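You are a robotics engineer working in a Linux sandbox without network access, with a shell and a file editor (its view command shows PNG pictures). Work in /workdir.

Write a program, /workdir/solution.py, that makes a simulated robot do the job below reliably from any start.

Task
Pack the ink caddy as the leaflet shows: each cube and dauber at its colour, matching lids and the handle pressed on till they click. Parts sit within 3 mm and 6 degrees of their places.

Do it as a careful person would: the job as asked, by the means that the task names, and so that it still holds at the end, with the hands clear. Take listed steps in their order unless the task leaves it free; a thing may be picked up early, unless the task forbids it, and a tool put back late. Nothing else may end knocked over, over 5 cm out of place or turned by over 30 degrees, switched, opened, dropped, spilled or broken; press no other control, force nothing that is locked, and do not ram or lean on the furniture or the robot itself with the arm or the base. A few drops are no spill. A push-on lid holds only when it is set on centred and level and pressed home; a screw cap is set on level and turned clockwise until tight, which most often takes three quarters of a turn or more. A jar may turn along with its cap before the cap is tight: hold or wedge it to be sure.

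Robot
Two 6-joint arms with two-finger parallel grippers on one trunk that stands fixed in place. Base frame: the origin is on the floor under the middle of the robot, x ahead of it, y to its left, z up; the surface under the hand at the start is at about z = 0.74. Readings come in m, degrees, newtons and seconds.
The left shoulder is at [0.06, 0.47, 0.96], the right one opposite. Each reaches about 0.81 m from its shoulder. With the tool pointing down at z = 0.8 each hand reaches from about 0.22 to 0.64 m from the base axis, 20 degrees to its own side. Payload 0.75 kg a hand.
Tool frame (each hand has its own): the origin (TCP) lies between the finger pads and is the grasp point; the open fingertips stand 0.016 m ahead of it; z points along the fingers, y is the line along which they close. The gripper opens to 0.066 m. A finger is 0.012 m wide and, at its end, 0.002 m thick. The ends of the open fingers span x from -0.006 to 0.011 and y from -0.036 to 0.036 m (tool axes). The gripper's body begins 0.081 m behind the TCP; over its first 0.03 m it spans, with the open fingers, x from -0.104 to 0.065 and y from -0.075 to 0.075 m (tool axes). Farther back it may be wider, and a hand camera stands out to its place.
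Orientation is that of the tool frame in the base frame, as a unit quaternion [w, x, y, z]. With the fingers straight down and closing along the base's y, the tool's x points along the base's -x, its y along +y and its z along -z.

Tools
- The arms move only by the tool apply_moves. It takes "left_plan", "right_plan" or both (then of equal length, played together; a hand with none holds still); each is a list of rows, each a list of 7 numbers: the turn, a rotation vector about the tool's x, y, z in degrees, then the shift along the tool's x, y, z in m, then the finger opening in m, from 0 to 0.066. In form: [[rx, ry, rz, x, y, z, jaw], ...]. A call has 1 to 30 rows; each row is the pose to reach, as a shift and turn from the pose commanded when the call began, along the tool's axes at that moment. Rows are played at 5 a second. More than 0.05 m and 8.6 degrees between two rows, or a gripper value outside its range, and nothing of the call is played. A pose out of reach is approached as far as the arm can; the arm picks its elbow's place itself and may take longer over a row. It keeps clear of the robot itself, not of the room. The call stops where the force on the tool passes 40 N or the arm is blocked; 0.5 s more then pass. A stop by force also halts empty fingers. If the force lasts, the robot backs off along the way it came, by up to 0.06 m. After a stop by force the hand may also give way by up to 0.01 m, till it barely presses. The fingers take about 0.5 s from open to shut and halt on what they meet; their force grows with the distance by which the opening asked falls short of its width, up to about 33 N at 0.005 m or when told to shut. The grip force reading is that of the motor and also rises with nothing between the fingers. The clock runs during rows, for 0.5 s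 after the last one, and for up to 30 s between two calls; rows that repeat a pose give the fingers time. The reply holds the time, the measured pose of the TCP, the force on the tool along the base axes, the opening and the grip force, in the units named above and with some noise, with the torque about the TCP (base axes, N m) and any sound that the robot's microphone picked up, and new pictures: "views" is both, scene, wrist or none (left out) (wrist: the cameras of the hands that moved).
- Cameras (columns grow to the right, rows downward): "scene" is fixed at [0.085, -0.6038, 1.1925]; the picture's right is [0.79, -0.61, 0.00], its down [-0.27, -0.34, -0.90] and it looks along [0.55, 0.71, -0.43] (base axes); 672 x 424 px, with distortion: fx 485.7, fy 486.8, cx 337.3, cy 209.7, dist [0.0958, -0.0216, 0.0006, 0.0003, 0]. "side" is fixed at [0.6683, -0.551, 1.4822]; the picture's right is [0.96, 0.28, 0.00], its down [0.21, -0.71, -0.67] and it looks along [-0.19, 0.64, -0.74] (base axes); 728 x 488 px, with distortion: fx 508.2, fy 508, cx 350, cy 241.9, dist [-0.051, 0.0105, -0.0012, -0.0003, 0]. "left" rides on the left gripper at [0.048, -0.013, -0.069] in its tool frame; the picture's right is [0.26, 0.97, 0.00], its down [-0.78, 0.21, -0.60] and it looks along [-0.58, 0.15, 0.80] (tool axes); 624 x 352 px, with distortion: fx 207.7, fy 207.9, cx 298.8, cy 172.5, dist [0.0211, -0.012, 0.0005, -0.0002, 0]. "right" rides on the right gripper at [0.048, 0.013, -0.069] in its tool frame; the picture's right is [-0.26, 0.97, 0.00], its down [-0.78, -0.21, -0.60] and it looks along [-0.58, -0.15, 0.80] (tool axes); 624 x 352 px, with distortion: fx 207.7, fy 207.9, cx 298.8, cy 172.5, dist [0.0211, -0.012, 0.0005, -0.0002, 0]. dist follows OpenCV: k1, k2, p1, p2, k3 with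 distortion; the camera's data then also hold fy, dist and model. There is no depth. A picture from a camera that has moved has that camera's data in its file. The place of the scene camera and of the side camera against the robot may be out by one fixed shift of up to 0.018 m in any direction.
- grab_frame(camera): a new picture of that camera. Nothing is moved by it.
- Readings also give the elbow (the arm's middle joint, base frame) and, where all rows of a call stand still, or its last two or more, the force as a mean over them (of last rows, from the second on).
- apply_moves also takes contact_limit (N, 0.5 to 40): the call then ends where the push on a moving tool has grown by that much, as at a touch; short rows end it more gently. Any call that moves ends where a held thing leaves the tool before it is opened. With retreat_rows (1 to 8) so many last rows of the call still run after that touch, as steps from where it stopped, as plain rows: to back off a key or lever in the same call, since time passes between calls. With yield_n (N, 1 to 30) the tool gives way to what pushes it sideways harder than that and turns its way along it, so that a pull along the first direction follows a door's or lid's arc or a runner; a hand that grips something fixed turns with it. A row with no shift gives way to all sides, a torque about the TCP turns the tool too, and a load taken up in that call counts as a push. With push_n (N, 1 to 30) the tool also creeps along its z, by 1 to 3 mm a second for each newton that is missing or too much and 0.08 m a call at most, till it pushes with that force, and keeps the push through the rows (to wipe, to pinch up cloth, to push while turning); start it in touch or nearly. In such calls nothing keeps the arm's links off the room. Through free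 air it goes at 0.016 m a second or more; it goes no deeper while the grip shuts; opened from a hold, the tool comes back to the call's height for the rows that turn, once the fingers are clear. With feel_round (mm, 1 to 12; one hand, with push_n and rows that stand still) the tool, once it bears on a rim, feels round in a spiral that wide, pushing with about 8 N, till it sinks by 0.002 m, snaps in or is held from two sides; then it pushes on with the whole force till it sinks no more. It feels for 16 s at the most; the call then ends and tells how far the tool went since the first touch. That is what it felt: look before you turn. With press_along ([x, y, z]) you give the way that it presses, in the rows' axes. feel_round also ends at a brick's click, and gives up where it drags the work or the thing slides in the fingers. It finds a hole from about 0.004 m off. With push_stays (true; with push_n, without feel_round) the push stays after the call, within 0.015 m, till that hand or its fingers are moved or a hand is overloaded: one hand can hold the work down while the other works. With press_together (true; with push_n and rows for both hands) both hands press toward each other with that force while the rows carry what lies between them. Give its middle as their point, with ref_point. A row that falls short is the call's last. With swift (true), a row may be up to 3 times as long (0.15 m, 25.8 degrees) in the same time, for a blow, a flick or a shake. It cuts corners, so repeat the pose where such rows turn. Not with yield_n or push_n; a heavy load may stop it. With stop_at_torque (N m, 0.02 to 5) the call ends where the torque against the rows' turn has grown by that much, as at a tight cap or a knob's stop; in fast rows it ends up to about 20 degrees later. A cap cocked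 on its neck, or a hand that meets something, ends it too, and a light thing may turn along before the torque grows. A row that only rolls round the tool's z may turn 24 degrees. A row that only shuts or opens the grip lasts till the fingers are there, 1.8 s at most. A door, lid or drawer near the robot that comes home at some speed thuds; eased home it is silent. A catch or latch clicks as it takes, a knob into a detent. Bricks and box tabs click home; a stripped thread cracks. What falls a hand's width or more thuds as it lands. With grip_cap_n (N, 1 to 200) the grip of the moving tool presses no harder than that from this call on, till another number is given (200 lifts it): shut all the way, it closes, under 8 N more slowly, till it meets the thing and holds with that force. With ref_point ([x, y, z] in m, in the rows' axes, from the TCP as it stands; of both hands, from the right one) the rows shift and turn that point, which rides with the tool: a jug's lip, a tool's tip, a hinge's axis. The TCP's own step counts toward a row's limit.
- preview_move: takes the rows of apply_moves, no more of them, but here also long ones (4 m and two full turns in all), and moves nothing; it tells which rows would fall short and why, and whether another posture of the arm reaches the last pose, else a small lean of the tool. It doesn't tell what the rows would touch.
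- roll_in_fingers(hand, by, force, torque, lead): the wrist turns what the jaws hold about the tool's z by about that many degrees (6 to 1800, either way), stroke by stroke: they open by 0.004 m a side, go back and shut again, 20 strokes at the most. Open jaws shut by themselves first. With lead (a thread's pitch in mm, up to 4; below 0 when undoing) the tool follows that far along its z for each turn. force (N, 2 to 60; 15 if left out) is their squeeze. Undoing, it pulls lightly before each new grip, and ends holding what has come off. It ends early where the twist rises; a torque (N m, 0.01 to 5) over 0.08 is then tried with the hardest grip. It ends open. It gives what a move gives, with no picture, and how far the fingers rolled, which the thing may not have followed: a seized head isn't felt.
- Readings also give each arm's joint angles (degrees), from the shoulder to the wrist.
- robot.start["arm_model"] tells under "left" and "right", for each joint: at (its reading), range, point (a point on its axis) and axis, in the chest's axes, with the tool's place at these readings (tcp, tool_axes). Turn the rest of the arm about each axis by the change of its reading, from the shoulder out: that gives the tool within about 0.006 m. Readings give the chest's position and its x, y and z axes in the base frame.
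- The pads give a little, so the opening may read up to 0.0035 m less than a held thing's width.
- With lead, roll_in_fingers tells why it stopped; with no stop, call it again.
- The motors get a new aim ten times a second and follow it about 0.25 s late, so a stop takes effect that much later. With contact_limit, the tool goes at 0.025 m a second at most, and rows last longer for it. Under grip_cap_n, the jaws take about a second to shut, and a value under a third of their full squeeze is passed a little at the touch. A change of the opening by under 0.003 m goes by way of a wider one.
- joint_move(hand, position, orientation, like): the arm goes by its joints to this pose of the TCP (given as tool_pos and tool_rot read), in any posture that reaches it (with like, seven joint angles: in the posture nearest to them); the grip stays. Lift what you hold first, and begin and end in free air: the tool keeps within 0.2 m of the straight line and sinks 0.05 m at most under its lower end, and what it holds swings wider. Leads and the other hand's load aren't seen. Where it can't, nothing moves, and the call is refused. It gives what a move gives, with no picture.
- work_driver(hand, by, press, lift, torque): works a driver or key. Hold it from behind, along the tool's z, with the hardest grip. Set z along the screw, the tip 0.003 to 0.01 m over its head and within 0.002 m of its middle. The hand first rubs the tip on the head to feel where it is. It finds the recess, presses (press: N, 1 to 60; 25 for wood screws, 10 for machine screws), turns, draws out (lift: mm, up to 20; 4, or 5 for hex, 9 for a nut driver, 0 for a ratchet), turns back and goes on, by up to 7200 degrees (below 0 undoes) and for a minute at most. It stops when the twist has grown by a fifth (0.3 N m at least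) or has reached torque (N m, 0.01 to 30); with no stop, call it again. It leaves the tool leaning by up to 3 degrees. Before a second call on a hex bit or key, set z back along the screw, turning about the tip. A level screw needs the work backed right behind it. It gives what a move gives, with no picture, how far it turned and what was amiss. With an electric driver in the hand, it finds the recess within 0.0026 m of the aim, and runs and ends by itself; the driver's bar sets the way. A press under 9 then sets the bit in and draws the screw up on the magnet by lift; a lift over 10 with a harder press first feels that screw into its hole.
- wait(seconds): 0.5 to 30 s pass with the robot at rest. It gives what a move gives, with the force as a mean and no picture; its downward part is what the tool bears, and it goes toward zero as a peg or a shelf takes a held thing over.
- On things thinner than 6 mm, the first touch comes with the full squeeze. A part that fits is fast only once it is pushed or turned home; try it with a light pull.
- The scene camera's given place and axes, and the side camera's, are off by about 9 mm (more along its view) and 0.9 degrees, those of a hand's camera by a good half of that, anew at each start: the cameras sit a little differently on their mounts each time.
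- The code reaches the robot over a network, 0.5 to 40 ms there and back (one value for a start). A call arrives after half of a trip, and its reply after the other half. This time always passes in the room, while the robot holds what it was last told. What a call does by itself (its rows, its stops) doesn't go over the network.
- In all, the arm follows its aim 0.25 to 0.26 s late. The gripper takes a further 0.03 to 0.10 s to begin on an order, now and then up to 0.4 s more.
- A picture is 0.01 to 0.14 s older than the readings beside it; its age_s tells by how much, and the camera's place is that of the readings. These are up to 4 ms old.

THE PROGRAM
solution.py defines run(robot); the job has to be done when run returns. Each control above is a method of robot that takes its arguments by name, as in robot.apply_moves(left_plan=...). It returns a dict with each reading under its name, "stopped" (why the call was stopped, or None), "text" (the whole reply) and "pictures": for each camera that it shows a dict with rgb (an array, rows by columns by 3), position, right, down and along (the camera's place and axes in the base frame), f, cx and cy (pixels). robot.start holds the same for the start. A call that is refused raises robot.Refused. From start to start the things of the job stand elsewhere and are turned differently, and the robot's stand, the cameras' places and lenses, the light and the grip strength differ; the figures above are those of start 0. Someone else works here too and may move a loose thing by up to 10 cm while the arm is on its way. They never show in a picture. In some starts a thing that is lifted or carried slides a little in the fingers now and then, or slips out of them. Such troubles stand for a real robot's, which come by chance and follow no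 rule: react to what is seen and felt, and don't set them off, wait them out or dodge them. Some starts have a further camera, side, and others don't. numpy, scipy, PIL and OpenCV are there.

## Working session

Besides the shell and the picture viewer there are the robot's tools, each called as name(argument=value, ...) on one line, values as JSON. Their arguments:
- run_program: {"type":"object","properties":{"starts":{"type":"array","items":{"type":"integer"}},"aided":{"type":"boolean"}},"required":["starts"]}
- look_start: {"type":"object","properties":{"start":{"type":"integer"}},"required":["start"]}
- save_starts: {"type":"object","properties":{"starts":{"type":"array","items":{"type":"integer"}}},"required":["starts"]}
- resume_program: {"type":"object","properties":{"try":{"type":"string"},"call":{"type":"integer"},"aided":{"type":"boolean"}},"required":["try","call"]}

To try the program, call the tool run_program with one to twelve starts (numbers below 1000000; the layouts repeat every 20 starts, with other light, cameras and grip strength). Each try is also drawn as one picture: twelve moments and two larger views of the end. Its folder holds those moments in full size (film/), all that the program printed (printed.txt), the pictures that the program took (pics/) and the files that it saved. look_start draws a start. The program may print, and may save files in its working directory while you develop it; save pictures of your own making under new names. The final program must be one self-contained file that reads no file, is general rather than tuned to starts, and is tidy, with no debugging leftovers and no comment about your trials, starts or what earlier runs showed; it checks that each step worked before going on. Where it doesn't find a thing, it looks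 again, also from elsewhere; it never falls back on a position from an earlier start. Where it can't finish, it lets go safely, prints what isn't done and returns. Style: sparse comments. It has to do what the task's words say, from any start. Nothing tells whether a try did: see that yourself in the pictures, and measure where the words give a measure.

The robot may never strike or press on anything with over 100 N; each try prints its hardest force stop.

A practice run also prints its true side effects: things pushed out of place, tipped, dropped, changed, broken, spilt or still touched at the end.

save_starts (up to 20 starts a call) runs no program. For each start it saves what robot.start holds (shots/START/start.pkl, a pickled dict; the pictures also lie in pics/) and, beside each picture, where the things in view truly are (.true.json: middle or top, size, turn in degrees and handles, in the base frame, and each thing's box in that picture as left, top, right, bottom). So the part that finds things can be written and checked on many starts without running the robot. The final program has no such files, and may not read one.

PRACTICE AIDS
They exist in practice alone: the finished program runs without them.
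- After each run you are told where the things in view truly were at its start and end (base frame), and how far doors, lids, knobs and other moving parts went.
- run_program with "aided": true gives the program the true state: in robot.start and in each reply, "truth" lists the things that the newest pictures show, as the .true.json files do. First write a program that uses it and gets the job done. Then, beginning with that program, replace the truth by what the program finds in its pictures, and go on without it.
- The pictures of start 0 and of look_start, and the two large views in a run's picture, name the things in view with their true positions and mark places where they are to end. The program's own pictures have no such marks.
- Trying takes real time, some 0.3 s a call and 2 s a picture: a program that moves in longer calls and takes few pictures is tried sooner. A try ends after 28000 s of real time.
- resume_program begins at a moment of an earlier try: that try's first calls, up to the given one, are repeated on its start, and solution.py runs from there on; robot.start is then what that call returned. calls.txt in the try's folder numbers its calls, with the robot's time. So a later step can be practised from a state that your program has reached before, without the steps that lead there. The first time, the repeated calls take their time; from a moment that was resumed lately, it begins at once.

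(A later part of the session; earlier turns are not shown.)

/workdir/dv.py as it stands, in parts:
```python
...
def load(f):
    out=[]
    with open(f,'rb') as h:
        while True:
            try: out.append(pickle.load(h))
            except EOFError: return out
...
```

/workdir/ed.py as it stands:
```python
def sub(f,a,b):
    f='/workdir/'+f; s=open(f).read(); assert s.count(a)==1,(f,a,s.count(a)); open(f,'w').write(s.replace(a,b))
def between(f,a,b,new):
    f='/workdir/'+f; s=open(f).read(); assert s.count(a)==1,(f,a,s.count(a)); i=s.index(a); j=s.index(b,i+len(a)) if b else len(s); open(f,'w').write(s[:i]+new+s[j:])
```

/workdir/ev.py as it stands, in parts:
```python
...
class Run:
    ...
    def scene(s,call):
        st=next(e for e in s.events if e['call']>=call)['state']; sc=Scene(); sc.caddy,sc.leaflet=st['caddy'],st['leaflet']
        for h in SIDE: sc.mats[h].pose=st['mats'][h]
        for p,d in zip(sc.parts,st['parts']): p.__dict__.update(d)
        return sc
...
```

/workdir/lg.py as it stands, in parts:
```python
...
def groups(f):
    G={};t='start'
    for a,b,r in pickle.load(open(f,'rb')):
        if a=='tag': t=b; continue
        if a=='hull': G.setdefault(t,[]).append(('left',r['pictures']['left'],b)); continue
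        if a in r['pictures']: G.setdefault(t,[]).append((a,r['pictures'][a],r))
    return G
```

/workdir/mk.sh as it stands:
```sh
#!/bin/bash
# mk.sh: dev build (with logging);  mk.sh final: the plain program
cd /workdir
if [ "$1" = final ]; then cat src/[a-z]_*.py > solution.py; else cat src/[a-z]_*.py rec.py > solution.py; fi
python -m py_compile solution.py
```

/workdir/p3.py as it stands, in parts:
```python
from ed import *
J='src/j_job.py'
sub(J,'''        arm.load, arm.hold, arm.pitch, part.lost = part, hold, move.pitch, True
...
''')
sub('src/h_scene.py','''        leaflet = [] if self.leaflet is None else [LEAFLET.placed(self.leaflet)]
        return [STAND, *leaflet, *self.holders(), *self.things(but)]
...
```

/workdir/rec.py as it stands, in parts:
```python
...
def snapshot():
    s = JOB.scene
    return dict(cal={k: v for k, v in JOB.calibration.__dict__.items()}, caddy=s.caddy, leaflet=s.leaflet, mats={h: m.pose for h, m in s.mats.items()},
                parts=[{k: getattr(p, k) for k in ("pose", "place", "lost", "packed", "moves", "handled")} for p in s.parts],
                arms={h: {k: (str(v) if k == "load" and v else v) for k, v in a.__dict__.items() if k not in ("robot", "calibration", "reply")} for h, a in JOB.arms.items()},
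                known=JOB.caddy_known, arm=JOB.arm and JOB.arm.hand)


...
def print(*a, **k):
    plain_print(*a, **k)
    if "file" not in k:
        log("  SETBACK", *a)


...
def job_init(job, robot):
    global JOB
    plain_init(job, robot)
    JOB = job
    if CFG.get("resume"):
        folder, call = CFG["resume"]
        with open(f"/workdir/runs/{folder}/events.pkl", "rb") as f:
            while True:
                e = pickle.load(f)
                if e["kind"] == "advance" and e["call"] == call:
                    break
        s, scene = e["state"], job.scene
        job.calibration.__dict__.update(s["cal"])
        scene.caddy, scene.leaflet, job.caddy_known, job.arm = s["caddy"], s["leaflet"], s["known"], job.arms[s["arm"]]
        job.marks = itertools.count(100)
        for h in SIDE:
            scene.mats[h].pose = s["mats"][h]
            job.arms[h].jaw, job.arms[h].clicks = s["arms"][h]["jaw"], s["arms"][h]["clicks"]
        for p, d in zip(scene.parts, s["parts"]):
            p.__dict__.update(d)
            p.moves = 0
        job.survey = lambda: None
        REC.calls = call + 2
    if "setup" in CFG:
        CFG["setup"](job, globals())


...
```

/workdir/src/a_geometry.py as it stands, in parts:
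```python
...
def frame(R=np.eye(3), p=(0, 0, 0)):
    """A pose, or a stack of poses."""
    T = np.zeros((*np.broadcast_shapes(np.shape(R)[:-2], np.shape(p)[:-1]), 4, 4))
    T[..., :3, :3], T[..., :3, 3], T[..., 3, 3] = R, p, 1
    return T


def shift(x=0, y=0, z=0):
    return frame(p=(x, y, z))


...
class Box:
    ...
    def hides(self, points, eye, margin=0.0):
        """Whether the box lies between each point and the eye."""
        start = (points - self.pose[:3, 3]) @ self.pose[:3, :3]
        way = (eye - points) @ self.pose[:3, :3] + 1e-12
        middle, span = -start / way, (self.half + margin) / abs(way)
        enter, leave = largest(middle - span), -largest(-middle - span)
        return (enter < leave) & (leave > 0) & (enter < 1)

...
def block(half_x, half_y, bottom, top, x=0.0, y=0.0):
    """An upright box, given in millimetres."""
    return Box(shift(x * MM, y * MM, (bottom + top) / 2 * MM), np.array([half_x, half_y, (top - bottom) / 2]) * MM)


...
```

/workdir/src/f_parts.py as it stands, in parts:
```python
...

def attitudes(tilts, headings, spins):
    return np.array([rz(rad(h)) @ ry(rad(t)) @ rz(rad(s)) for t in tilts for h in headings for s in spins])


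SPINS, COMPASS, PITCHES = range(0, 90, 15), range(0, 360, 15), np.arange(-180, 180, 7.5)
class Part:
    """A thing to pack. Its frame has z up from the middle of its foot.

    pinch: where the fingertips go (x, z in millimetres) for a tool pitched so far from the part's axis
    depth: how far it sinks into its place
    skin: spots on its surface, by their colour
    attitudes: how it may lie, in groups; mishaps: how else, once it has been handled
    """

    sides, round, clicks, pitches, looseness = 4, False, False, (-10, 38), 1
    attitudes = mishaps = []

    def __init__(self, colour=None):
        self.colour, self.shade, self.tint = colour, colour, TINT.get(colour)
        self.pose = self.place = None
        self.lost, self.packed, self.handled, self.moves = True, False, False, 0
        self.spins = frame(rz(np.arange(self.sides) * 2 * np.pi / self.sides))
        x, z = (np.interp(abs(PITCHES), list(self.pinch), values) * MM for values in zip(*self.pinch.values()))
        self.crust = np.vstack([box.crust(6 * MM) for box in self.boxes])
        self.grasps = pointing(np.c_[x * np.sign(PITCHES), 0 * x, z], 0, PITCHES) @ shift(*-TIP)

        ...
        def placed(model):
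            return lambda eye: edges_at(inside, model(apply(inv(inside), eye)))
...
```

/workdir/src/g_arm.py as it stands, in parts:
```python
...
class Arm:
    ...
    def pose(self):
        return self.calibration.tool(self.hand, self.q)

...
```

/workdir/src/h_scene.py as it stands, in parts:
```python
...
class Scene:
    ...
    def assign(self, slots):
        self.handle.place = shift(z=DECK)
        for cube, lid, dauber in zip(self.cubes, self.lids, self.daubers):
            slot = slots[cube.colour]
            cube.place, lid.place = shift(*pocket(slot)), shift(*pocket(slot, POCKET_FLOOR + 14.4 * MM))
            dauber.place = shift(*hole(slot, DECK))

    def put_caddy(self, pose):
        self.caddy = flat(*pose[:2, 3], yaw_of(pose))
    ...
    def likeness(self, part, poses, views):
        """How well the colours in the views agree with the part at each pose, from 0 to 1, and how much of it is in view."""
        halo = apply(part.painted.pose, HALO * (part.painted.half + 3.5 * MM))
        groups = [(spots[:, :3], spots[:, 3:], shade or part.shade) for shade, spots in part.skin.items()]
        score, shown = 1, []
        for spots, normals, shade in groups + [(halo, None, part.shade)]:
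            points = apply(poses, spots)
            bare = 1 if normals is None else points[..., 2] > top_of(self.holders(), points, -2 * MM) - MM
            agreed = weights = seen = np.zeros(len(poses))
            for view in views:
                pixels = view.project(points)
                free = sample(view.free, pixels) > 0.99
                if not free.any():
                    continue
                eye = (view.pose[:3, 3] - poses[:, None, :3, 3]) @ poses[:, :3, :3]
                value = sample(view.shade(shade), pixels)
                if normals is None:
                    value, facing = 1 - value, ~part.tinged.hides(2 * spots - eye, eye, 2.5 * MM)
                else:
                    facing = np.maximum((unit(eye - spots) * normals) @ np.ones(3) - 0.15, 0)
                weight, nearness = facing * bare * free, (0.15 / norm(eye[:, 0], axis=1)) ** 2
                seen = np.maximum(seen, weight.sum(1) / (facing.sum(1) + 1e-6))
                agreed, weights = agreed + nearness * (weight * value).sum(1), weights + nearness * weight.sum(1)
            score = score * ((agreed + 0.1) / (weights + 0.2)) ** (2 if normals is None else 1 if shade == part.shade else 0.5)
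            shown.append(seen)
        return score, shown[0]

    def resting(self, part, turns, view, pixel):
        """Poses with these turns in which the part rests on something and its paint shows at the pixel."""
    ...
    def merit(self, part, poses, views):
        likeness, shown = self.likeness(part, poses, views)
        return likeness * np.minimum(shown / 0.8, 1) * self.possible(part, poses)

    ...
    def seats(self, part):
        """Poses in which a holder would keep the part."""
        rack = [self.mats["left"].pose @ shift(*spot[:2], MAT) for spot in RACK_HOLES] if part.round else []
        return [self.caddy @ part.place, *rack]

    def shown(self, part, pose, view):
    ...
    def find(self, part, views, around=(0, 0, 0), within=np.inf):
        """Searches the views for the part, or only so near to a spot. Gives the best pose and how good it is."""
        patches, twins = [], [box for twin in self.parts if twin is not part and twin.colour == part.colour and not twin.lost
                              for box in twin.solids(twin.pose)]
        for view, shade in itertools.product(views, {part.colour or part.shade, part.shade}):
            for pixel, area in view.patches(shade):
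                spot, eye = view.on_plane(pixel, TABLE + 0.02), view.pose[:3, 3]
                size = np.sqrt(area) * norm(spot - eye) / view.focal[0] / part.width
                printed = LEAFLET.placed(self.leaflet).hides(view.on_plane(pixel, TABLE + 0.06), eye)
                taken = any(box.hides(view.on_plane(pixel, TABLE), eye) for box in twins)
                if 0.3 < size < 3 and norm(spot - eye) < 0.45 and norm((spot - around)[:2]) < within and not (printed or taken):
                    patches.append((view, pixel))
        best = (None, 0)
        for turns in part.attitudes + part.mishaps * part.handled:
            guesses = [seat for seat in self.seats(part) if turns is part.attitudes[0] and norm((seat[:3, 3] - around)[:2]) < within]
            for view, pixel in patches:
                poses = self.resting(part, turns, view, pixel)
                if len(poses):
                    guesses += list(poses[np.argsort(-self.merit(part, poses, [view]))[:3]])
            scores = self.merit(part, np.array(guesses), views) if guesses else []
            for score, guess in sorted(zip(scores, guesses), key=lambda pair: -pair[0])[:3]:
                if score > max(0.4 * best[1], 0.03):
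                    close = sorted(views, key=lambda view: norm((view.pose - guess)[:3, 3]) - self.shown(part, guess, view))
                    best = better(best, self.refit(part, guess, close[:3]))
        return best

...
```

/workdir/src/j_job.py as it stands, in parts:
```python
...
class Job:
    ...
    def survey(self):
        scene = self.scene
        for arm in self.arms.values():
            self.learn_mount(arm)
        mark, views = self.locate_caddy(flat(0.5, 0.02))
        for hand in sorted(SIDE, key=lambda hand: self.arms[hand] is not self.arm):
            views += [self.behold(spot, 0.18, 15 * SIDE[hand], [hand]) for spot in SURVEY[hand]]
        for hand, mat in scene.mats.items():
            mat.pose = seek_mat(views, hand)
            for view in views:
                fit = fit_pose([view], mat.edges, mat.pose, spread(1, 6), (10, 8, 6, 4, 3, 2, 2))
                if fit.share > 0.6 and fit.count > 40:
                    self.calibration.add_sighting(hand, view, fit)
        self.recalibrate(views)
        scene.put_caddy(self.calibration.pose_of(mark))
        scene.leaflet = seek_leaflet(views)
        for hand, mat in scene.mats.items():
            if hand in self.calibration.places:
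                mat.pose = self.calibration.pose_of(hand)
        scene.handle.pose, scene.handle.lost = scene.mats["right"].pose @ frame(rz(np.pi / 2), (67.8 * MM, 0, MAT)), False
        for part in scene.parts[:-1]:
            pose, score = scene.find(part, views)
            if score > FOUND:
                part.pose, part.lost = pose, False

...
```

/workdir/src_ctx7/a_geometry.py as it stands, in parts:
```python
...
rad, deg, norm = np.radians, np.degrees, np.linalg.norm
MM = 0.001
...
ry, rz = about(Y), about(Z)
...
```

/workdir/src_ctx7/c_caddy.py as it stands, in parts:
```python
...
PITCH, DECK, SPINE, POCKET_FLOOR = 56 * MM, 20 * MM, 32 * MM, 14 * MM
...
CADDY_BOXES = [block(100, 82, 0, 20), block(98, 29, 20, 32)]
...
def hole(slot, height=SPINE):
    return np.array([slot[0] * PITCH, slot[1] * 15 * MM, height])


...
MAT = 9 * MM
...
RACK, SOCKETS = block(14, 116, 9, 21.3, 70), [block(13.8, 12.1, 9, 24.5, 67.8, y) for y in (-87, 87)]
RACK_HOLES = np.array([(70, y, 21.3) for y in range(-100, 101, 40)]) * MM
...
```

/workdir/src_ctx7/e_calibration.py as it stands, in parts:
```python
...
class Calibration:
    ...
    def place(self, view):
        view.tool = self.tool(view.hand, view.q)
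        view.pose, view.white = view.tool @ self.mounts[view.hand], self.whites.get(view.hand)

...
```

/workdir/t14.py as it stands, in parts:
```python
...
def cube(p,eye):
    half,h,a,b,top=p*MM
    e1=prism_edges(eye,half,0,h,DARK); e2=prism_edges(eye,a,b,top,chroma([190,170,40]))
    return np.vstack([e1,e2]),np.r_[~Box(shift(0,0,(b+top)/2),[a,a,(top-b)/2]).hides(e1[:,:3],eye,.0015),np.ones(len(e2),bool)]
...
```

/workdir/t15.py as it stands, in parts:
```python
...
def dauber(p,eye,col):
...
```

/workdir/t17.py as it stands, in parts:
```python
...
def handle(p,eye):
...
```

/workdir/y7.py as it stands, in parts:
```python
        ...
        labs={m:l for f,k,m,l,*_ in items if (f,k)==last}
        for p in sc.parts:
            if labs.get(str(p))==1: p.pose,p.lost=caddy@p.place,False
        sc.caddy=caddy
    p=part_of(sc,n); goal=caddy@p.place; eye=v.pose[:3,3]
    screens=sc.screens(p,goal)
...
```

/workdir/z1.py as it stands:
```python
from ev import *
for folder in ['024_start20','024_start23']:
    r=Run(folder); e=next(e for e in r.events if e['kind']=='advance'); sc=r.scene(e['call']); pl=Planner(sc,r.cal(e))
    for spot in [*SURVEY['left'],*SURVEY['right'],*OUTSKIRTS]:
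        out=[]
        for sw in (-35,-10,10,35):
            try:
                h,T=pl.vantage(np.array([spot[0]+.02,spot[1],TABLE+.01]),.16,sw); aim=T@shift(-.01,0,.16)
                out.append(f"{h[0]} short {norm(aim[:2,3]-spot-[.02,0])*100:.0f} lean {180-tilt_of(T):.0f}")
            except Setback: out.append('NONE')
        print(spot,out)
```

```bash
cd /workdir && sed -i 's/attitudes(/tilted(/g' src/f_parts.py && grep -n "tilted(" src/*.py | cut -c1-190; grep -ln "attitudes(" *.py; OMP_NUM_THREADS=1 python z1.py
```

```text
src/f_parts.py:83:def tilted(tilts, headings, spins):
src/f_parts.py:159:        turns = np.r_[tilted([0], [0], range(0, 360 // self.sides, 30)), tilted([90], range(0, 360, 30), [0])]
src/f_parts.py:172:    attitudes = [tilted([0], [0], SPINS), tilted([20], range(0, 360, 30), SPINS), tilted([90], COMPASS, [0])]
src/f_parts.py:173:    mishaps = [tilted([45], range(0, 360, 30), SPINS), tilted([180], [0], SPINS)]
src/f_parts.py:201:    attitudes = [tilted([0], [0], SPINS), tilted([18], range(0, 360, 30), SPINS), tilted([180], [0], SPINS)]
src/f_parts.py:202:    mishaps = [tilted([45], range(0, 360, 30), SPINS), tilted([90], COMPASS, [0]), tilted([155], range(0, 360, 30), SPINS)]
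src/f_parts.py:226:    attitudes = [tilted([0], [0], [0]), tilted([90], COMPASS, [0]), tilted([66], COMPASS, [0])]
src/f_parts.py:227:    mishaps = [tilted([20, 45], range(0, 360, 30), [0]), tilted([115], COMPASS, [0])]
p1.py
solution.py
(0.32, 0.18) ['l short 0 lean 0', 'l short 0 lean 0', 'l short 0 lean 0', 'l short 0 lean 0']
(0.48, 0.2) ['l short 0 lean 0', 'l short 0 lean 0', 'l short 0 lean 0', 'l short 0 lean 0']
(0.65, 0.23) ['l short 0 lean 20', 'l short 0 lean 15', 'l short 0 lean 15', 'l short 0 lean 20']
(0.67, 0.43) ['l short 0 lean 15', 'l short 0 lean 15', 'l short 0 lean 15', 'l short 0 lean 15']
(0.49, 0.43) ['l short 0 lean 0', 'l short 0 lean 0', 'l short 0 lean 0', 'l short 0 lean 0']
(0.34, 0.42) ['l short 0 lean 0', 'l short 0 lean 0', 'l short 0 lean 0', 'l short 0 lean 0']
(0.58, -0.15) ['r short 0 lean 15', 'r short 0 lean 15', 'r short 0 lean 15', 'r short 0 lean 15']
(0.56, -0.36) ['r short 0 lean 0', 'r short 0 lean 0', 'r short 0 lean 0', 'r short 0 lean 0']
(0.45, -0.36) ['r short 0 lean 0', 'r short 0 lean 0', 'r short 0 lean 0', 'r short 0 lean 0']
(0.45, -0.15) ['r short 0 lean 0', 'r short 0 lean 0', 'r short 0 lean 0', 'r short 0 lean 0']
(0.32, -0.13) ['r short 0 lean 0', 'r short 0 lean 0', 'r short 0 lean 0', 'r short 0 lean 0']
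(0.32, -0.36) ['r short 0 lean 0', 'r short 0 lean 0', 'r short 0 lean 0', 'r short 0 lean 0']
(0.52, 0.03) ['l short 0 lean 20', 'l short 0 lean 15', 'l short 0 lean 15', 'l short 0 lean 20']
(0.33, 0) ['l short 0 lean 5', 'l short 0 lean 5', 'r short 0 lean 5', 'r short 0 lean 5']
(0.76, 0.36) ['l short 0 lean 35', 'l short 0 lean 25', 'l short 0 lean 25', 'l short 0 lean 35']
(0.6, 0.55) ['l short 0 lean 5', 'l short 0 lean 5', 'l short 0 lean 5', 'l short 0 lean 5']
(0.42, 0.56) ['l short 0 lean 0', 'l short 0 lean 0', 'l short 0 lean 0', 'l short 0 lean 0']
(0.68, -0.26) ['r short 0 lean 25', 'r short 0 lean 20', 'r short 0 lean 20', 'r short 0 lean 25']
(0.5, -0.52) ['r short 0 lean 0', 'r short 0 lean 0', 'r short 0 lean 0', 'r short 0 lean 0']
(0.34, -0.52) ['r short 0 lean 0', 'r short 0 lean 0', 'r short 0 lean 0', 'r short 0 lean 0']
(0.32, 0.18) ['l short 0 lean 0', 'l short 0 lean 0', 'l short 0 lean 0', 'l short 0 lean 0']
(0.48, 0.2) ['l short 0 lean 0', 'l short 0 lean 0', 'l short 0 lean 0', 'l short 0 lean 0']
(0.65, 0.23) ['l short 0 lean 20', 'l short 0 lean 15', 'l short 0 lean 15', 'l short 0 lean 20']
(0.67, 0.43) ['l short 0 lean 15', 'l short 0 lean 15', 'l short 0 lean 15', 'l short 0 lean 15']
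(0.49, 0.43) ['l short 0 lean 0', 'l short 0 lean 0', 'l short 0 lean 0', 'l short 0 lean 0']
(0.34, 0.42) ['l short 0 lean 0', 'l short 0 lean 0', 'l short 0 lean 0', 'l short 0 lean 0']
(0.58, -0.15) ['r short 0 lean 15', 'r short 0 lean 15', 'r short 0 lean 15', 'r short 0 lean 15']
(0.56, -0.36) ['r short 0 lean 0', 'r short 0 lean 0', 'r short 0 lean 0', 'r short 0 lean 0']
(0.45, -0.36) ['r short 0 lean 0', 'r short 0 lean 0', 'r short 0 lean 0', 'r short 0 lean 0']
(0.45, -0.15) ['r short 0 lean 0', 'r short 0 lean 0', 'r short 0 lean 0', 'r short 0 lean 0']
(0.32, -0.13) ['r short 0 lean 0', 'r short 0 lean 0', 'r short 0 lean 0', 'r short 0 lean 0']
(0.32, -0.36) ['r short 0 lean 0', 'r short 0 lean 0', 'r short 0 lean 0', 'r short 0 lean 0']
(0.52, 0.03) ['l short 0 lean 20', 'l short 0 lean 15', 'l short 0 lean 15', 'l short 0 lean 20']
(0.33, 0) ['l short 0 lean 5', 'l short 0 lean 5', 'r short 0 lean 5', 'r short 0 lean 5']
(0.76, 0.36) ['l short 0 lean 35', 'l short 0 lean 25', 'l short 0 lean 25', 'l short 0 lean 35']
(0.6, 0.55) ['l short 0 lean 5', 'l short 0 lean 5', 'l short 0 lean 5', 'l short 0 lean 5']
(0.42, 0.56) ['l short 0 lean 0', 'l short 0 lean 0', 'l short 0 lean 0', 'l short 0 lean 0']
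(0.68, -0.26) ['r short 0 lean 25', 'r short 0 lean 20', 'r short 0 lean 20', 'r short 0 lean 25']
(0.5, -0.52) ['r short 0 lean 0', 'r short 0 lean 0', 'r short 0 lean 0', 'r short 0 lean 0']
(0.34, -0.52) ['r short 0 lean 0', 'r short 0 lean 0', 'r short 0 lean 0', 'r short 0 lean 0']
```

```bash
cd /workdir && cat > p4.py <<'EOF'
from ed import *
H='src/h_scene.py'
sub(H,'''                    value, facing = 1 - value, ~part.tinged.hides(2 * spots - eye, eye, 2.5 * MM)
''','''                    excused = part.marking.placed(self.caddy).hides(2 * points - view.pose[:3, 3], view.pose[:3, 3])
                    value, facing = np.maximum(1 - value, 0.85 * excused), ~part.tinged.hides(2 * spots - eye, eye, 2.5 * MM)
''')
sub(H,'''        self.handle.place = shift(z=DECK)
''','''        self.handle.place, self.handle.marking = shift(z=DECK), CADDY_BOXES[0]
''')
sub(H,'''            dauber.place = shift(*hole(slot, DECK))
''','''            dauber.place = shift(*hole(slot, DECK))
            cube.marking = lid.marking = dauber.marking = block(17, 38, 20, 39, 56 * slot[0], 41 * slot[1])
''')
sub('src/f_parts.py','self.pose = self.place = None','self.pose = self.place = self.marking = None')
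sub('src/f_parts.py','''    depth: how far it sinks into its place
''','''    depth: how far it sinks into its place; marking: where else the caddy bears its colour
''')
sub(H,'''        rack = [self.mats["left"].pose @ shift(*spot[:2], MAT) for spot in RACK_HOLES] if part.round else []
        return [self.caddy @ part.place, *rack]
''','''        stand = [self.mats["right"].pose @ frame(rz(np.pi / 2), SOCKETS[0].pose[0, 3] * X + MAT * Z)] * (part is self.handle)
        rack = [self.mats["left"].pose @ shift(*spot[:2], MAT) for spot in RACK_HOLES] * part.round
        return [*stand, *rack, self.caddy @ part.place]
''')
between(H,'''        best = (None, 0)
        for turns in part.attitudes''','''            scores = self.merit''','''        best, groups = (None, 0), [[] for _ in part.attitudes + part.mishaps * part.handled]
        groups[0] += [seat for seat in self.seats(part) if norm((seat[:3, 3] - around)[:2]) < within]
        for guesses, turns in zip(groups, part.attitudes + part.mishaps):
            for view, pixel in patches:
                poses = self.resting(part, turns, view, pixel)
                if len(poses):
                    guesses += list(poses[np.argsort(-self.merit(part, poses, [view]))[:3]])
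''')
sub('src/f_parts.py','''    attitudes = mishaps = []
''','''    attitudes, mishaps = [tilted([0], [0], COMPASS)], []
''')
sub('src/j_job.py','''scene.mats["right"].pose @ frame(rz(np.pi / 2), (67.8 * MM, 0, MAT)), False''','''scene.seats(scene.handle)[0], False''')
sub('ev.py','''        return sc
''','''        for p in sc.parts:
            if p.marking is None and p.place is not None: p.marking=CADDY_BOXES[0] if p is sc.handle else block(17,38,20,39,p.place[0,3]*1e3,41*np.sign(p.place[1,3]))
        return sc
''')
sub('rec.py','''"moves", "handled")}''','''"moves", "handled")}''')
sub('rec.py','''            p.moves = 0
''','''            p.moves = 0
            p.marking = CADDY_BOXES[0] if p is scene.handle else block(17, 38, 20, 39, p.place[0, 3] * 1e3, 41 * np.sign(p.place[1, 3]))
''')
EOF
python p4.py; cat bench.py
```

```text
from ev import *
import multiprocessing as mp, collections
def unpack(d):
    k,vd,(caddy,leaf,mats,parts),it=d; v=View.__new__(View); v.__dict__.update(vd,rgb=np.float32(vd['rgb']),free=np.float32(vd['free']),shades={})
    sc=Scene(); sc.caddy,sc.leaflet=caddy,leaf
    for h in mats: sc.mats[h].pose=mats[h]
    for p,x in zip(sc.parts,parts): p.pose,p.place,p.lost,p.packed=x
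    return k,v,sc,it
def item(src,k): return unpack(next(d for d in pickle.load(open(f'bench/{src}.pkl','rb')) if d[0]==k))
def one(args):
    src,kinds,every=args; out=[]; n=0
    for d in pickle.load(open(f'bench/{src}.pkl','rb')):
        k,v,sc,it=unpack(d)
        for name,c,tilt,yaw in it:
            if name.split()[1] not in kinds: continue
            n+=1
            if src.isdigit() and n%every and not (tilt>5 and n%((every+2)//3)==0): continue
            p=part_of(sc,name); t0=time.process_time(); pose,score=sc.find(p,[v],c,.06); dt=time.process_time()-t0
            e=None if pose is None else (apply(pose,p.height/2*Z)-c)*1e3
            out.append(dict(src=src,k=k,name=name,c=c,tilt=tilt,pose=pose,score=score,e=e,dt=dt,ok=pose is not None and norm(e[:2])<6 and abs(e[2])<4.5 and abs(tilt_of(pose)-tilt)<8))
    return out
def report(res):
    g=collections.defaultdict(list)
    for r in res: g[r['name'].split()[1],r['tilt']>5,not r['src'].isdigit()].append(r)
    for key,rs in sorted(g.items()):
        s=np.array([r['score'] for r in rs]); ok=np.array([r['ok'] for r in rs]); te=[tilt_of(r['pose'])-r['tilt'] for r in rs if r['ok']]
        print(key,len(rs),'good',(ok&(s>FOUND)).sum(),'weak',(ok&(s<=FOUND)).sum(),'WRONG',(~ok&(s>FOUND)).sum(),'none',(~ok&(s<=FOUND)).sum(),'score',np.percentile(s[ok],[5,50]) if ok.any() else '',np.mean([r['e'] for r in rs if r['ok']],0),f'tilt err {np.mean(te):.1f}+-{np.std(te):.1f}',f"{np.mean([r['dt'] for r in rs]):.2f}s")
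def sheet(rs,f='v/a.png',n=40):
    ims=[]
    for r in rs[:n]:
        k,v,sc,it=item(r['src'],r['k']); p=part_of(sc,r['name']); rr=.036*208/norm(r['c']-v.pose[:3,3])
        im=draw(v,[(p.edges,r['pose'])] if r['pose'] is not None else [],110/rr,around(v,r['c'],rr),.8)
        label(im,f"{r['src'][-2:]}/{r['k']} {r['score']:.2f} {r['tilt']}/{'-' if r['pose'] is None else round(tilt_of(r['pose']))}"); ims.append(im)
    cv2.imwrite(f,tile(ims,8))
if __name__=='__main__':
    kinds=sys.argv[1].split(','); every=int(sys.argv[2]); srcs=[os.path.basename(f)[:-4] for f in sorted(glob.glob('bench/*.pkl'))]
    with mp.Pool(2) as pool: res=sum(pool.map(one,[(s,kinds,every) for s in srcs],1),[])
    pickle.dump(res,open('v/bench.pkl','wb')); report(res); bad=[r for r in res if not r['ok'] or r['score']<=FOUND]
    if bad: sheet(bad[::max(1,len(bad)//32)],n=32)
```

```bash
cd /workdir && python - <<'EOF'
from ed import *
sub('bench.py','''p.pose,p.place,p.lost,p.packed=x
''','''p.pose,p.place,p.lost,p.packed=x
    for p in sc.parts[:-1]: p.marking=block(17,38,20,39,p.place[0,3]*1e3,41*np.sign(p.place[1,3]))
''')
sub('bench.py',"for f in sorted(glob.glob('bench/*.pkl'))]","for f in sorted(glob.glob('bench/[0-9]*.pkl'))]")
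EOF
time OMP_NUM_THREADS=1 python bench.py cube,lid,dauber 4; ./mk.sh
```

```text
('cube', False, False) 22 good 21 weak 0 WRONG 1 none 0 score [0.71 0.8 ] [ 0.42 -0.   -0.88] tilt err 0.0+-0.0 0.63s
('cube', False, True) 45 good 45 weak 0 WRONG 0 none 0 score [0.7  0.84] [-0.57  0.38 -0.47] tilt err 0.1+-0.3 0.60s
('cube', True, False) 9 good 9 weak 0 WRONG 0 none 0 score [0.6  0.72] [ 0.05  0.57 -1.19] tilt err -0.6+-1.4 0.56s
('cube', True, True) 8 good 8 weak 0 WRONG 0 none 0 score [0.57 0.64] [-0.76  1.15 -0.53] tilt err -1.4+-3.8 0.56s
('dauber', False, False) 38 good 38 weak 0 WRONG 0 none 0 score [0.48 0.61] [ 0.23 -0.15 -0.51] tilt err 0.0+-0.0 0.46s
('dauber', False, True) 10 good 10 weak 0 WRONG 0 none 0 score [0.53 0.56] [-0.7   0.79 -1.04] tilt err 0.1+-0.0 0.25s
('dauber', True, False) 14 good 14 weak 0 WRONG 0 none 0 score [0.44 0.7 ] [ 0.94 -0.12 -0.57] tilt err 0.3+-1.2 0.45s
('dauber', True, True) 1 good 1 weak 0 WRONG 0 none 0 score [0.65 0.65] [ 0.35 -0.48 -1.  ] tilt err 0.0+-0.0 0.41s
('lid', False, False) 7 good 7 weak 0 WRONG 0 none 0 score [0.73 0.78] [ 0.92  0.39 -0.53] tilt err 0.0+-0.0 0.58s
('lid', False, True) 4 good 4 weak 0 WRONG 0 none 0 score [0.9  0.96] [-0.61  1.85 -0.95] tilt err 0.0+-0.0 0.59s
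('lid', True, False) 6 good 6 weak 0 WRONG 0 none 0 score [0.73 0.77] [-0.23  0.3  -0.98] tilt err 0.2+-1.2 0.57s
('lid', True, True) 2 good 2 weak 0 WRONG 0 none 0 score [0.73 0.77] [-2.2   2.26 -2.09] tilt err 2.6+-1.8 0.54s
real	0m48.178s
user	1m31.848s
sys	0m1.869s
```

```bash
cd /workdir && python - <<'EOF'
import pickle,numpy as np
for r in pickle.load(open('v/bench.pkl','rb')):
    if not r['ok']: print(r['src'],r['k'],r['name'],r['c'],r['tilt'],r['score'],r['e'],r['pose'][2,2])
EOF
```

```text
20 9 yellow cube [0.45563088 0.20511088 0.75981928] 0 0.6395402285695377 [-1.1452111   3.48056519  4.93549659] 0.9836341565438268
```

View /workdir/v/a.png

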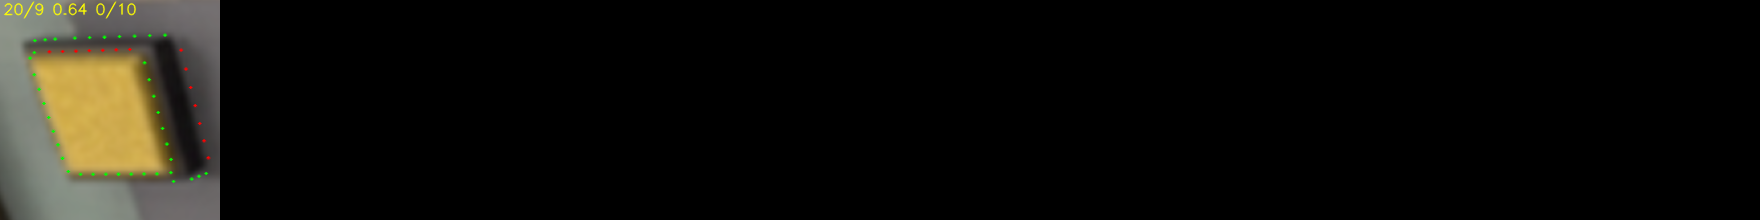

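run_program(starts=[20,24,26,28,29,30,31,32,33,34,37,39], aided=true)

```text
start 20: the program ran to its end; ended at 2292 s after 800 calls; force stops 0; side effects: none; picture: runs/025_start20/film.png
truly, at the start (base frame, m): weighted ink caddy middle [0.518, 0.055, 0.756], turned -90.0 degrees; red ink cube middle [0.41, 0.31, 0.755], turned 129.0 degrees; red dauber middle [0.763, 0.341, 0.764], turned -71.0 degrees; orange ink cube middle [0.523, 0.383, 0.759], turned -88.0 degrees; orange dauber middle [0.59, 0.272, 0.773], turned -88.0 degrees; yellow ink cube middle [0.454, 0.207, 0.759], turned -1.0 degrees; yellow dauber middle [0.588, 0.352, 0.773], turned -88.0 degrees; green ink cube middle [0.493, 0.267, 0.759], turned -20.0 degrees; green dauber middle [0.643, 0.207, 0.753], turned 134.0 degrees; blue ink cube middle [0.524, 0.33, 0.759], turned -88.0 degrees; blue dauber middle [0.604, 0.505, 0.764], turned 123.0 degrees; purple ink cube middle [0.407, 0.457, 0.756], turned 43.0 degrees; purple dauber middle [0.639, 0.35, 0.748], turned -84.0 degrees; red lid middle [0.515, -0.271, 0.754], turned 75.0 degrees; orange lid middle [0.428, -0.295, 0.752], turned -80.0 degrees; yellow lid middle [0.578, -0.082, 0.752], turned -153.0 degrees
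truly, at the end (base frame, m): weighted ink caddy middle [0.324, 0.027, 0.756], turned -86.0 degrees; red ink cube middle [0.372, 0.087, 0.764], turned -177.0 degrees; orange ink cube middle [0.375, 0.03, 0.764], turned 4.0 degrees; orange dauber middle [0.338, 0.029, 0.784], turned -132.0 degrees; yellow ink cube middle [0.379, -0.025, 0.764], turned 4.0 degrees; yellow dauber middle [0.342, -0.027, 0.784], turned -130.0 degrees; green ink cube middle [0.27, 0.081, 0.764], turned 3.0 degrees; green dauber middle [0.305, 0.083, 0.784], turned -107.0 degrees; blue ink cube middle [0.273, 0.025, 0.764], turned -86.0 degrees; blue dauber middle [0.308, 0.027, 0.784], turned 127.0 degrees; purple ink cube middle [0.276, -0.032, 0.764], turned 94.0 degrees; purple dauber middle [0.312, -0.029, 0.784], turned -26.0 degrees; red lid middle [0.372, 0.087, 0.774], turned 93.0 degrees; orange lid middle [0.375, 0.03, 0.774], turned 93.0 degrees; yellow lid middle [0.379, -0.025, 0.774], turned -177.0 degrees; green lid middle [0.27, 0.081, 0.774], turned -87.0 degrees
red dauber, it is not to be seen
red dauber, it is not to be seen
red dauber, it is not to be seen
red dauber, it is not to be seen
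red dauber, it is not to be seen
red dauber, it is not to be seen
~~~~~~~~~^^^^^^
  File "solution.py", line 2009, in outer
    result = inner(*a, **k)
  File "solution.py", line 1646, in search
    view = self.behold(spot + self.random.uniform(-0.02, 0.02, 2), 0.16, swerve)
  File "solution.py", line 1564, in behold
    self.travel(arm, tool)
    ~~~~~~~~~~~^^^^^^^^^^^
  File "solution.py", line 1546, in travel
    arm.play(arm.line(start, ends[0]) + path + arm.line(ends[1], T))
    ~~~~~~~~^^^^^^^^^^^^^^^^^^^^^^^^^^^^^^^^^^^^^^^^^^^^^^^^^^^^^^^^
  File "solution.py", line 1060, in play
    self.send(rows[k:k + 30])
    ~~~~~~~~~^^^^^^^^^^^^^^^^
  File "solution.py", line 1035, in send
    self.read(self.robot.apply_moves(**{f"{self.hand}_plan": rows}, views="none"))
              ~~~~~~~~~~~~~~~~~~~~~~^^^^^^^^^^^^^^^^^^^^^^^^^^^^^^^^^^^^^^^^^^^^^
  File "solution.py", line 1969, in call
    raise RuntimeError("dev cut-off")
RuntimeError: dev cut-off

start 24: the simulator could not run this start; take another

start 26: the simulator could not run this start; take another

start 28: the simulator could not run this start; take another

start 29: the simulator could not run this start; take another

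start 30: the simulator could not run this start; take another

start 31: the program ran to its end; ended at 1545 s after 581 calls; force stops 0; side effects: none; picture: runs/025_start31/film.png
truly, at the start (base frame, m): weighted ink caddy middle [0.486, 0.059, 0.756], turned 16.0 degrees; red ink cube middle [0.47, 0.33, 0.759], turned -90.0 degrees; red dauber middle [0.653, 0.439, 0.748], turned 91.0 degrees; orange ink cube middle [0.545, 0.392, 0.759], turned 34.0 degrees; orange dauber middle [0.651, 0.292, 0.748], turned -89.0 degrees; yellow ink cube middle [0.413, 0.243, 0.75], turned -166.0 degrees; yellow dauber middle [0.708, 0.338, 0.764], turned -116.0 degrees; green ink cube middle [0.497, 0.208, 0.759], turned 103.0 degrees; green dauber middle [0.644, 0.194, 0.764], turned 135.0 degrees; blue ink cube middle [0.553, 0.313, 0.759], turned -163.0 degrees; blue dauber middle [0.644, 0.377, 0.764], turned 164.0 degrees; purple ink cube middle [0.427, 0.391, 0.756], turned -103.0 degrees; purple dauber middle [0.598, 0.31, 0.773], turned -90.0 degrees; red lid middle [0.529, -0.273, 0.754], turned -65.0 degrees; orange lid middle [0.388, -0.235, 0.745], turned 82.0 degrees; yellow lid middle [0.531, -0.083, 0.752], turned 77.0 degrees
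truly, at the end (base frame, m): weighted ink caddy middle [0.327, 0.023, 0.756], turned 13.0 degrees; red ink cube middle [0.261, 0.06, 0.764], turned -167.0 degrees; red dauber middle [0.269, 0.026, 0.784], turned 8.0 degrees; orange ink cube middle [0.316, 0.072, 0.764], turned -77.0 degrees; orange dauber middle [0.323, 0.038, 0.784], turned 39.0 degrees; yellow ink cube middle [0.37, 0.084, 0.764], turned 103.0 degrees; yellow dauber middle [0.378, 0.05, 0.784], turned -177.0 degrees; green ink cube middle [0.283, -0.039, 0.764], turned 103.0 degrees; green dauber middle [0.275, -0.003, 0.784], turned 92.0 degrees; blue ink cube middle [0.339, -0.026, 0.764], turned 103.0 degrees; blue dauber middle [0.33, 0.009, 0.784], turned 101.0 degrees; purple ink cube middle [0.393, -0.014, 0.764], turned 12.0 degrees; purple dauber middle [0.385, 0.021, 0.784], turned -152.0 degrees; red lid middle [0.261, 0.06, 0.774], turned 12.0 degrees; orange lid middle [0.316, 0.072, 0.774], turned -167.0 degrees; yellow lid middle [0.37, 0.084, 0.774], turned 102.0 degrees
yellow lid, the fingers don't get round it
orange dauber, things are not as they were last seen
orange dauber, it is not as it seemed
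green dauber, the fingers don't get round it
The caddy is packed.

start 32: the simulator could not run this start; take another

start 33: the program ran to its end; ended at 2335 s after 800 calls; force stops 0; side effects: none; picture: runs/025_start33/film.png
truly, at the start (base frame, m): weighted ink caddy middle [0.494, 0.052, 0.756], turned -93.0 degrees; red ink cube middle [0.451, 0.292, 0.759], turned 178.0 degrees; red dauber middle [0.701, 0.383, 0.764], turned 68.0 degrees; orange ink cube middle [0.534, 0.402, 0.759], turned -90.0 degrees; orange dauber middle [0.659, 0.118, 0.764], turned -139.0 degrees; yellow ink cube middle [0.41, 0.198, 0.75], turned -100.0 degrees; yellow dauber middle [0.722, 0.341, 0.764], turned 115.0 degrees; green ink cube middle [0.548, 0.19, 0.756], turned -167.0 degrees; green dauber middle [0.662, 0.272, 0.748], turned 88.0 degrees; blue ink cube middle [0.534, 0.33, 0.759], turned -90.0 degrees; blue dauber middle [0.659, 0.476, 0.764], turned -70.0 degrees; purple ink cube middle [0.426, 0.381, 0.756], turned -166.0 degrees; purple dauber middle [0.598, 0.31, 0.773], turned -90.0 degrees; red lid middle [0.523, -0.364, 0.751], turned -150.0 degrees; orange lid middle [0.328, -0.302, 0.745], turned -53.0 degrees; yellow lid middle [0.544, -0.105, 0.754], turned -30.0 degrees
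truly, at the end (base frame, m): weighted ink caddy middle [0.321, 0.04, 0.756], turned -91.0 degrees; red ink cube middle [0.372, 0.096, 0.764], turned 179.0 degrees; red dauber middle [0.336, 0.096, 0.784], turned 52.0 degrees; orange ink cube middle [0.372, 0.04, 0.764], turned -91.0 degrees; orange dauber middle [0.336, 0.041, 0.784], turned -120.0 degrees; yellow ink cube middle [0.372, -0.016, 0.764], turned -91.0 degrees; yellow dauber middle [0.335, -0.015, 0.784], turned 115.0 degrees; green ink cube middle [0.271, 0.097, 0.764], turned -91.0 degrees; green dauber middle [0.306, 0.097, 0.784], turned -59.0 degrees; blue ink cube middle [0.271, 0.041, 0.764], turned -91.0 degrees; blue dauber middle [0.307, 0.041, 0.784], turned -71.0 degrees; purple ink cube middle [0.27, -0.016, 0.764], turned 179.0 degrees; purple dauber middle [0.305, -0.015, 0.784], turned -92.0 degrees; red lid middle [0.372, 0.096, 0.774], turned 0.0 degrees; orange lid middle [0.372, 0.04, 0.774], turned -1.0 degrees; yellow lid middle [0.372, -0.016, 0.774], turned 0.0 degrees
handle, the caddy is not where it was
handle, the caddy is not to be seen
red dauber, it is not to be seen
red dauber, it is not to be seen
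~~~~~~~~~~~~^^^^^^^^^^^^^^^^^^^^
  File "solution.py", line 1894, in attempt
    action(*arguments)
    ~~~~~~^^^^^^^^^^^^
  File "solution.py", line 2009, in outer
    result = inner(*a, **k)
  File "solution.py", line 1862, in advance
    self.search(part)
    ~~~~~~~~~~~^^^^^^
  File "solution.py", line 2009, in outer
    result = inner(*a, **k)
  File "solution.py", line 1646, in search
    view = self.behold(spot + self.random.uniform(-0.02, 0.02, 2), 0.16, swerve)
  File "solution.py", line 1565, in behold
    return arm.look()
           ~~~~~~~~^^
  File "solution.py", line 2009, in outer
    result = inner(*a, **k)
  File "solution.py", line 1108, in look
    view = self.picture()
  File "solution.py", line 1103, in picture
    reply = self.robot.grab_frame(camera=self.hand)
  File "solution.py", line 1969, in call
    raise RuntimeError("dev cut-off")
RuntimeError: dev cut-off

start 34: the simulator could not run this start; take another

start 37: the simulator could not run this start; take another

start 39: the simulator could not run this start; take another
```

```bash
cd /workdir && ls runs | grep ^025; for s in 24 26 28 29 30 32 34 37 39; do ls runs/025_start$s 2>&1 | tr '\n' ' '; tail -n 2 runs/025_start$s/log.txt 2>/dev/null | cut -c1-150; echo; done; free -m; df -h /workdir /tmp | cat; nproc; ps aux --sort=-rss | head -8 | cut -c1-200
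```

```text
025_start20
025_start24
025_start26
025_start28
025_start29
025_start30
025_start31
025_start32
025_start33
025_start34
025_start37
025_start39
events.pkl log.txt pics printed.txt solution.py   15   35.4     4   caddy [535.2  50.  740. ][  0.   0. -17.] {'name': 'weighted ink caddy', 'centre': [0.539, 0.049, 0.756], 'size': [0.2, 0.164, 0.0
  40   78.7    11   solve 20 rms [0.3 0.4 0.2 0.7 0.7 0.7] max [0.7 1.  0.4 2.  1.8 1.5]

events.pkl log.txt pics printed.txt solution.py   15   35.6     4   caddy [510.4  -8.  740. ][ 0.   0.  15.6] {'name': 'weighted ink caddy', 'centre': [0.51, -0.006, 0.756], 'size': [0.2, 0.164, 0.0
  40   79.0    11   solve 19 rms [0.3 0.4 0.1 1.1 1.1 0.9] max [0.8 0.9 0.3 3.3 4.  2.4]

events.pkl log.txt pics printed.txt solution.py   15   34.9     4   caddy [491.8  42.1 740. ][0.  0.  5.8] {'name': 'weighted ink caddy', 'centre': [0.486, 0.037, 0.756], 'size': [0.2, 0.164, 0.032]
  40   78.8    10   solve 20 rms [0.3 0.3 0.2 1.  1.1 1. ] max [0.6 0.6 0.4 2.5 2.8 3.2]

events.pkl log.txt pics printed.txt solution.py   15   36.5     5   caddy [512.3  33.5 740. ][ 0.   0.  91.9] {'name': 'weighted ink caddy', 'centre': [0.513, 0.035, 0.756], 'size': [0.2, 0.164, 0.0
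  40   80.4    12   solve 17 rms [0.3 0.4 0.1 1.4 1.  1.1] max [1.1 0.8 0.3 3.2 3.1 2.7]

events.pkl log.txt pics printed.txt solution.py   15   34.1     5   caddy [485.6  -3.5 740. ][  0.    0.  -66.2] {'name': 'weighted ink caddy', 'centre': [0.485, 0.001, 0.756], 'size': [0.2, 0.164, 
  40   77.9    12   solve 20 rms [0.4 0.3 0.2 1.1 1.5 1.2] max [1.2 0.7 0.5 2.8 5.2 3.4]

events.pkl log.txt pics printed.txt solution.py   15   34.7     4   caddy [505.9  57.2 740. ][ 0.   0.  73.7] {'name': 'weighted ink caddy', 'centre': [0.507, 0.059, 0.756], 'size': [0.2, 0.164, 0.0
  40   77.8    12   solve 18 rms [0.3 0.3 0.3 1.5 0.9 1.3] max [0.9 0.9 1.4 4.5 3.2 4. ]

events.pkl log.txt pics printed.txt solution.py   15   35.8     3   caddy [506.3  49.  740. ][  0.    0.  -81.8] {'name': 'weighted ink caddy', 'centre': [0.505, 0.051, 0.756], 'size': [0.2, 0.164, 
  40   78.5     9   solve 21 rms [0.2 0.3 0.1 0.9 0.8 0.9] max [0.8 0.7 0.3 2.7 3.1 2.3]

events.pkl log.txt pics printed.txt solution.py   15   35.2     5   caddy [519.7  63.  740. ][  0.    0.  -89.6] {'name': 'weighted ink caddy', 'centre': [0.518, 0.055, 0.756], 'size': [0.2, 0.164, 
  40   78.5    11   solve 18 rms [0.2 0.3 0.1 1.1 0.8 1.1] max [0.5 0.8 0.3 3.2 2.1 3.5]

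events.pkl log.txt pics printed.txt solution.py   15   35.4     6   caddy [499.5  73.  740. ][ 0.   0.  91.1] {'name': 'weighted ink caddy', 'centre': [0.502, 0.064, 0.756], 'size': [0.2, 0.164, 0.0
  40   79.9    10   solve 5 rms [0.4 0.6 0.1 0.1 0.2 0.7] max [0.9 1.2 0.1 0.3 0.4 1.2]

               total        used        free      shared  buff/cache   available
Mem:            3987         374        3632          13         209        3613
Swap:              0           0           0
Filesystem      Size  Used Avail Use% Mounted on
/dev/vda        252G  4.8G   77G   6% /
/dev/vda        252G  4.8G   77G   6% /
2
USER       PID %CPU %MEM    VSZ   RSS TTY      STAT START   TIME COMMAND
root         1  0.6  0.3  68828 14052 ?        S<Ll Dec21   3:16 /process_api --firecracker-init --addr 0.0.0.0:2024 --max-ws-buffer-size 32768 --block-local-connections --log-vsock-port 5002 --contro
agent    27010  0.0  0.1   7112  4228 ?        R    03:43   0:00 ps aux --sort=-rss
agent    26964  0.0  0.0   6192  3492 ?        S    03:43   0:00 bash /dev/fd/3
agent      447  0.0  0.0   6192  3464 ?        Ss   Dec21   0:01 bash /dev/fd/3
agent    27012  0.0  0.0   7696  3360 ?        S    03:43   0:00 cut -c1-200
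agent    27011  0.0  0.0   7696  3268 ?        S    03:43   0:00 head -8
```

```bash
cd /workdir && sed -i "s/sc=r.scene(e\['call'\])/sc=r.scene(e['call']+1); sc.caddy=e['state']['caddy']/" z2.py && OMP_NUM_THREADS=1 python z2.py 025_start31 p | cut -c1-900
```

```text
rss 108.164
16 rss 176.236
red cube 0.87 [0. 0.]; orange cube 0.73 [0. 0.]; yellow cube 0.8 [0. 0.]; green cube 0.73 [0. 0.]; blue cube 0.81 [0. 0.]; purple cube 0.66 [0. 0.]; red lid 0.77 [0. 0.]; orange lid 0.72 [0. 0.]; yellow lid 0.69 [0. 0.]; green lid 0.76 [0. 0.]; blue lid 0.69 [0. 0.]; purple lid 0.72 [0. 0.]; red dauber 0.75 [0. 0.]; orange dauber 0.6 [0. 0.]; yellow dauber 0.78 [0. 0.]; green dauber 0.7 [0. 0.]; blue dauber 0.68 [0. 0.]; purple dauber 0.57 [0. 0.]; Tue Dec 22 03:46:03 2026    v/prof

         8044066 function calls (8044030 primitive calls) in 71.416 seconds

   Ordered by: cumulative time
   List reduced from 276 to 22 due to restriction <22>

   ncalls  tottime  percall  cumtime  percall filename:lineno(function)
        1    0.000    0.000   71.416   71.416 {built-in method builtins.exec}
        1    0.000    0.000   71.416   71.416 <string>:1(<module>)
        1    0.004    0.004   71.416   71.416 /workdir/z2.py:9(go)
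       18    0.217    0.012   68.520    3.807 <string>:1284(find)
     2212    0.063    0.000   38.253    0.017 <string>:1252(merit)
     2212    0.539    0.000   25.411    0.011 <string>:1242(possible)
      106    0.042    0.000   23.748    0.224 <string>:1261(refit)
     2212    2.405    0.001   21.441    0.010 <string>:1228(unrest)
      212    0.014    0.000   19.068    0.090 <string>:790(fit)
      424    1.225    0.003   19.041    0.045 <string>:360(fit_pose)
   119073   14.971    0.000   18.641    0.000 <string>:126(distance)
     4120    3.766    0.001   18.202    0.004 <string>:1189(likeness)
     3798    0.027    0.000   10.835    0.003 <string>:795(<lambda>)
     3024    1.178    0.000    6.551    0.002 <string>:683(stack_edges)
    26619    3.665    0.000    4.579    0.000 <string>:130(hides)
     1668    0.006    0.000    3.869    0.002 <string>:786(bright_edges)
    13964    2.356    0.000    3.595    0.000 <string>:262(shade)
     1296    0.049    0.000    3.506    0.003 <string>:843(bright_edges)
    33793    0.683    0.000    3.298    0.000 <string>:301(edge_rows)
     3798    1.439    0.000    3.201    0.001 <string>:327(match_edges)
    20256    0.473    0.000    3.163    0.000 <string>:310(line_edge)
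    12344    2.873    0.000    3.158    0.000 <string>:1124(top_of)



rss 430.972 cpu 70.77181612300001
```

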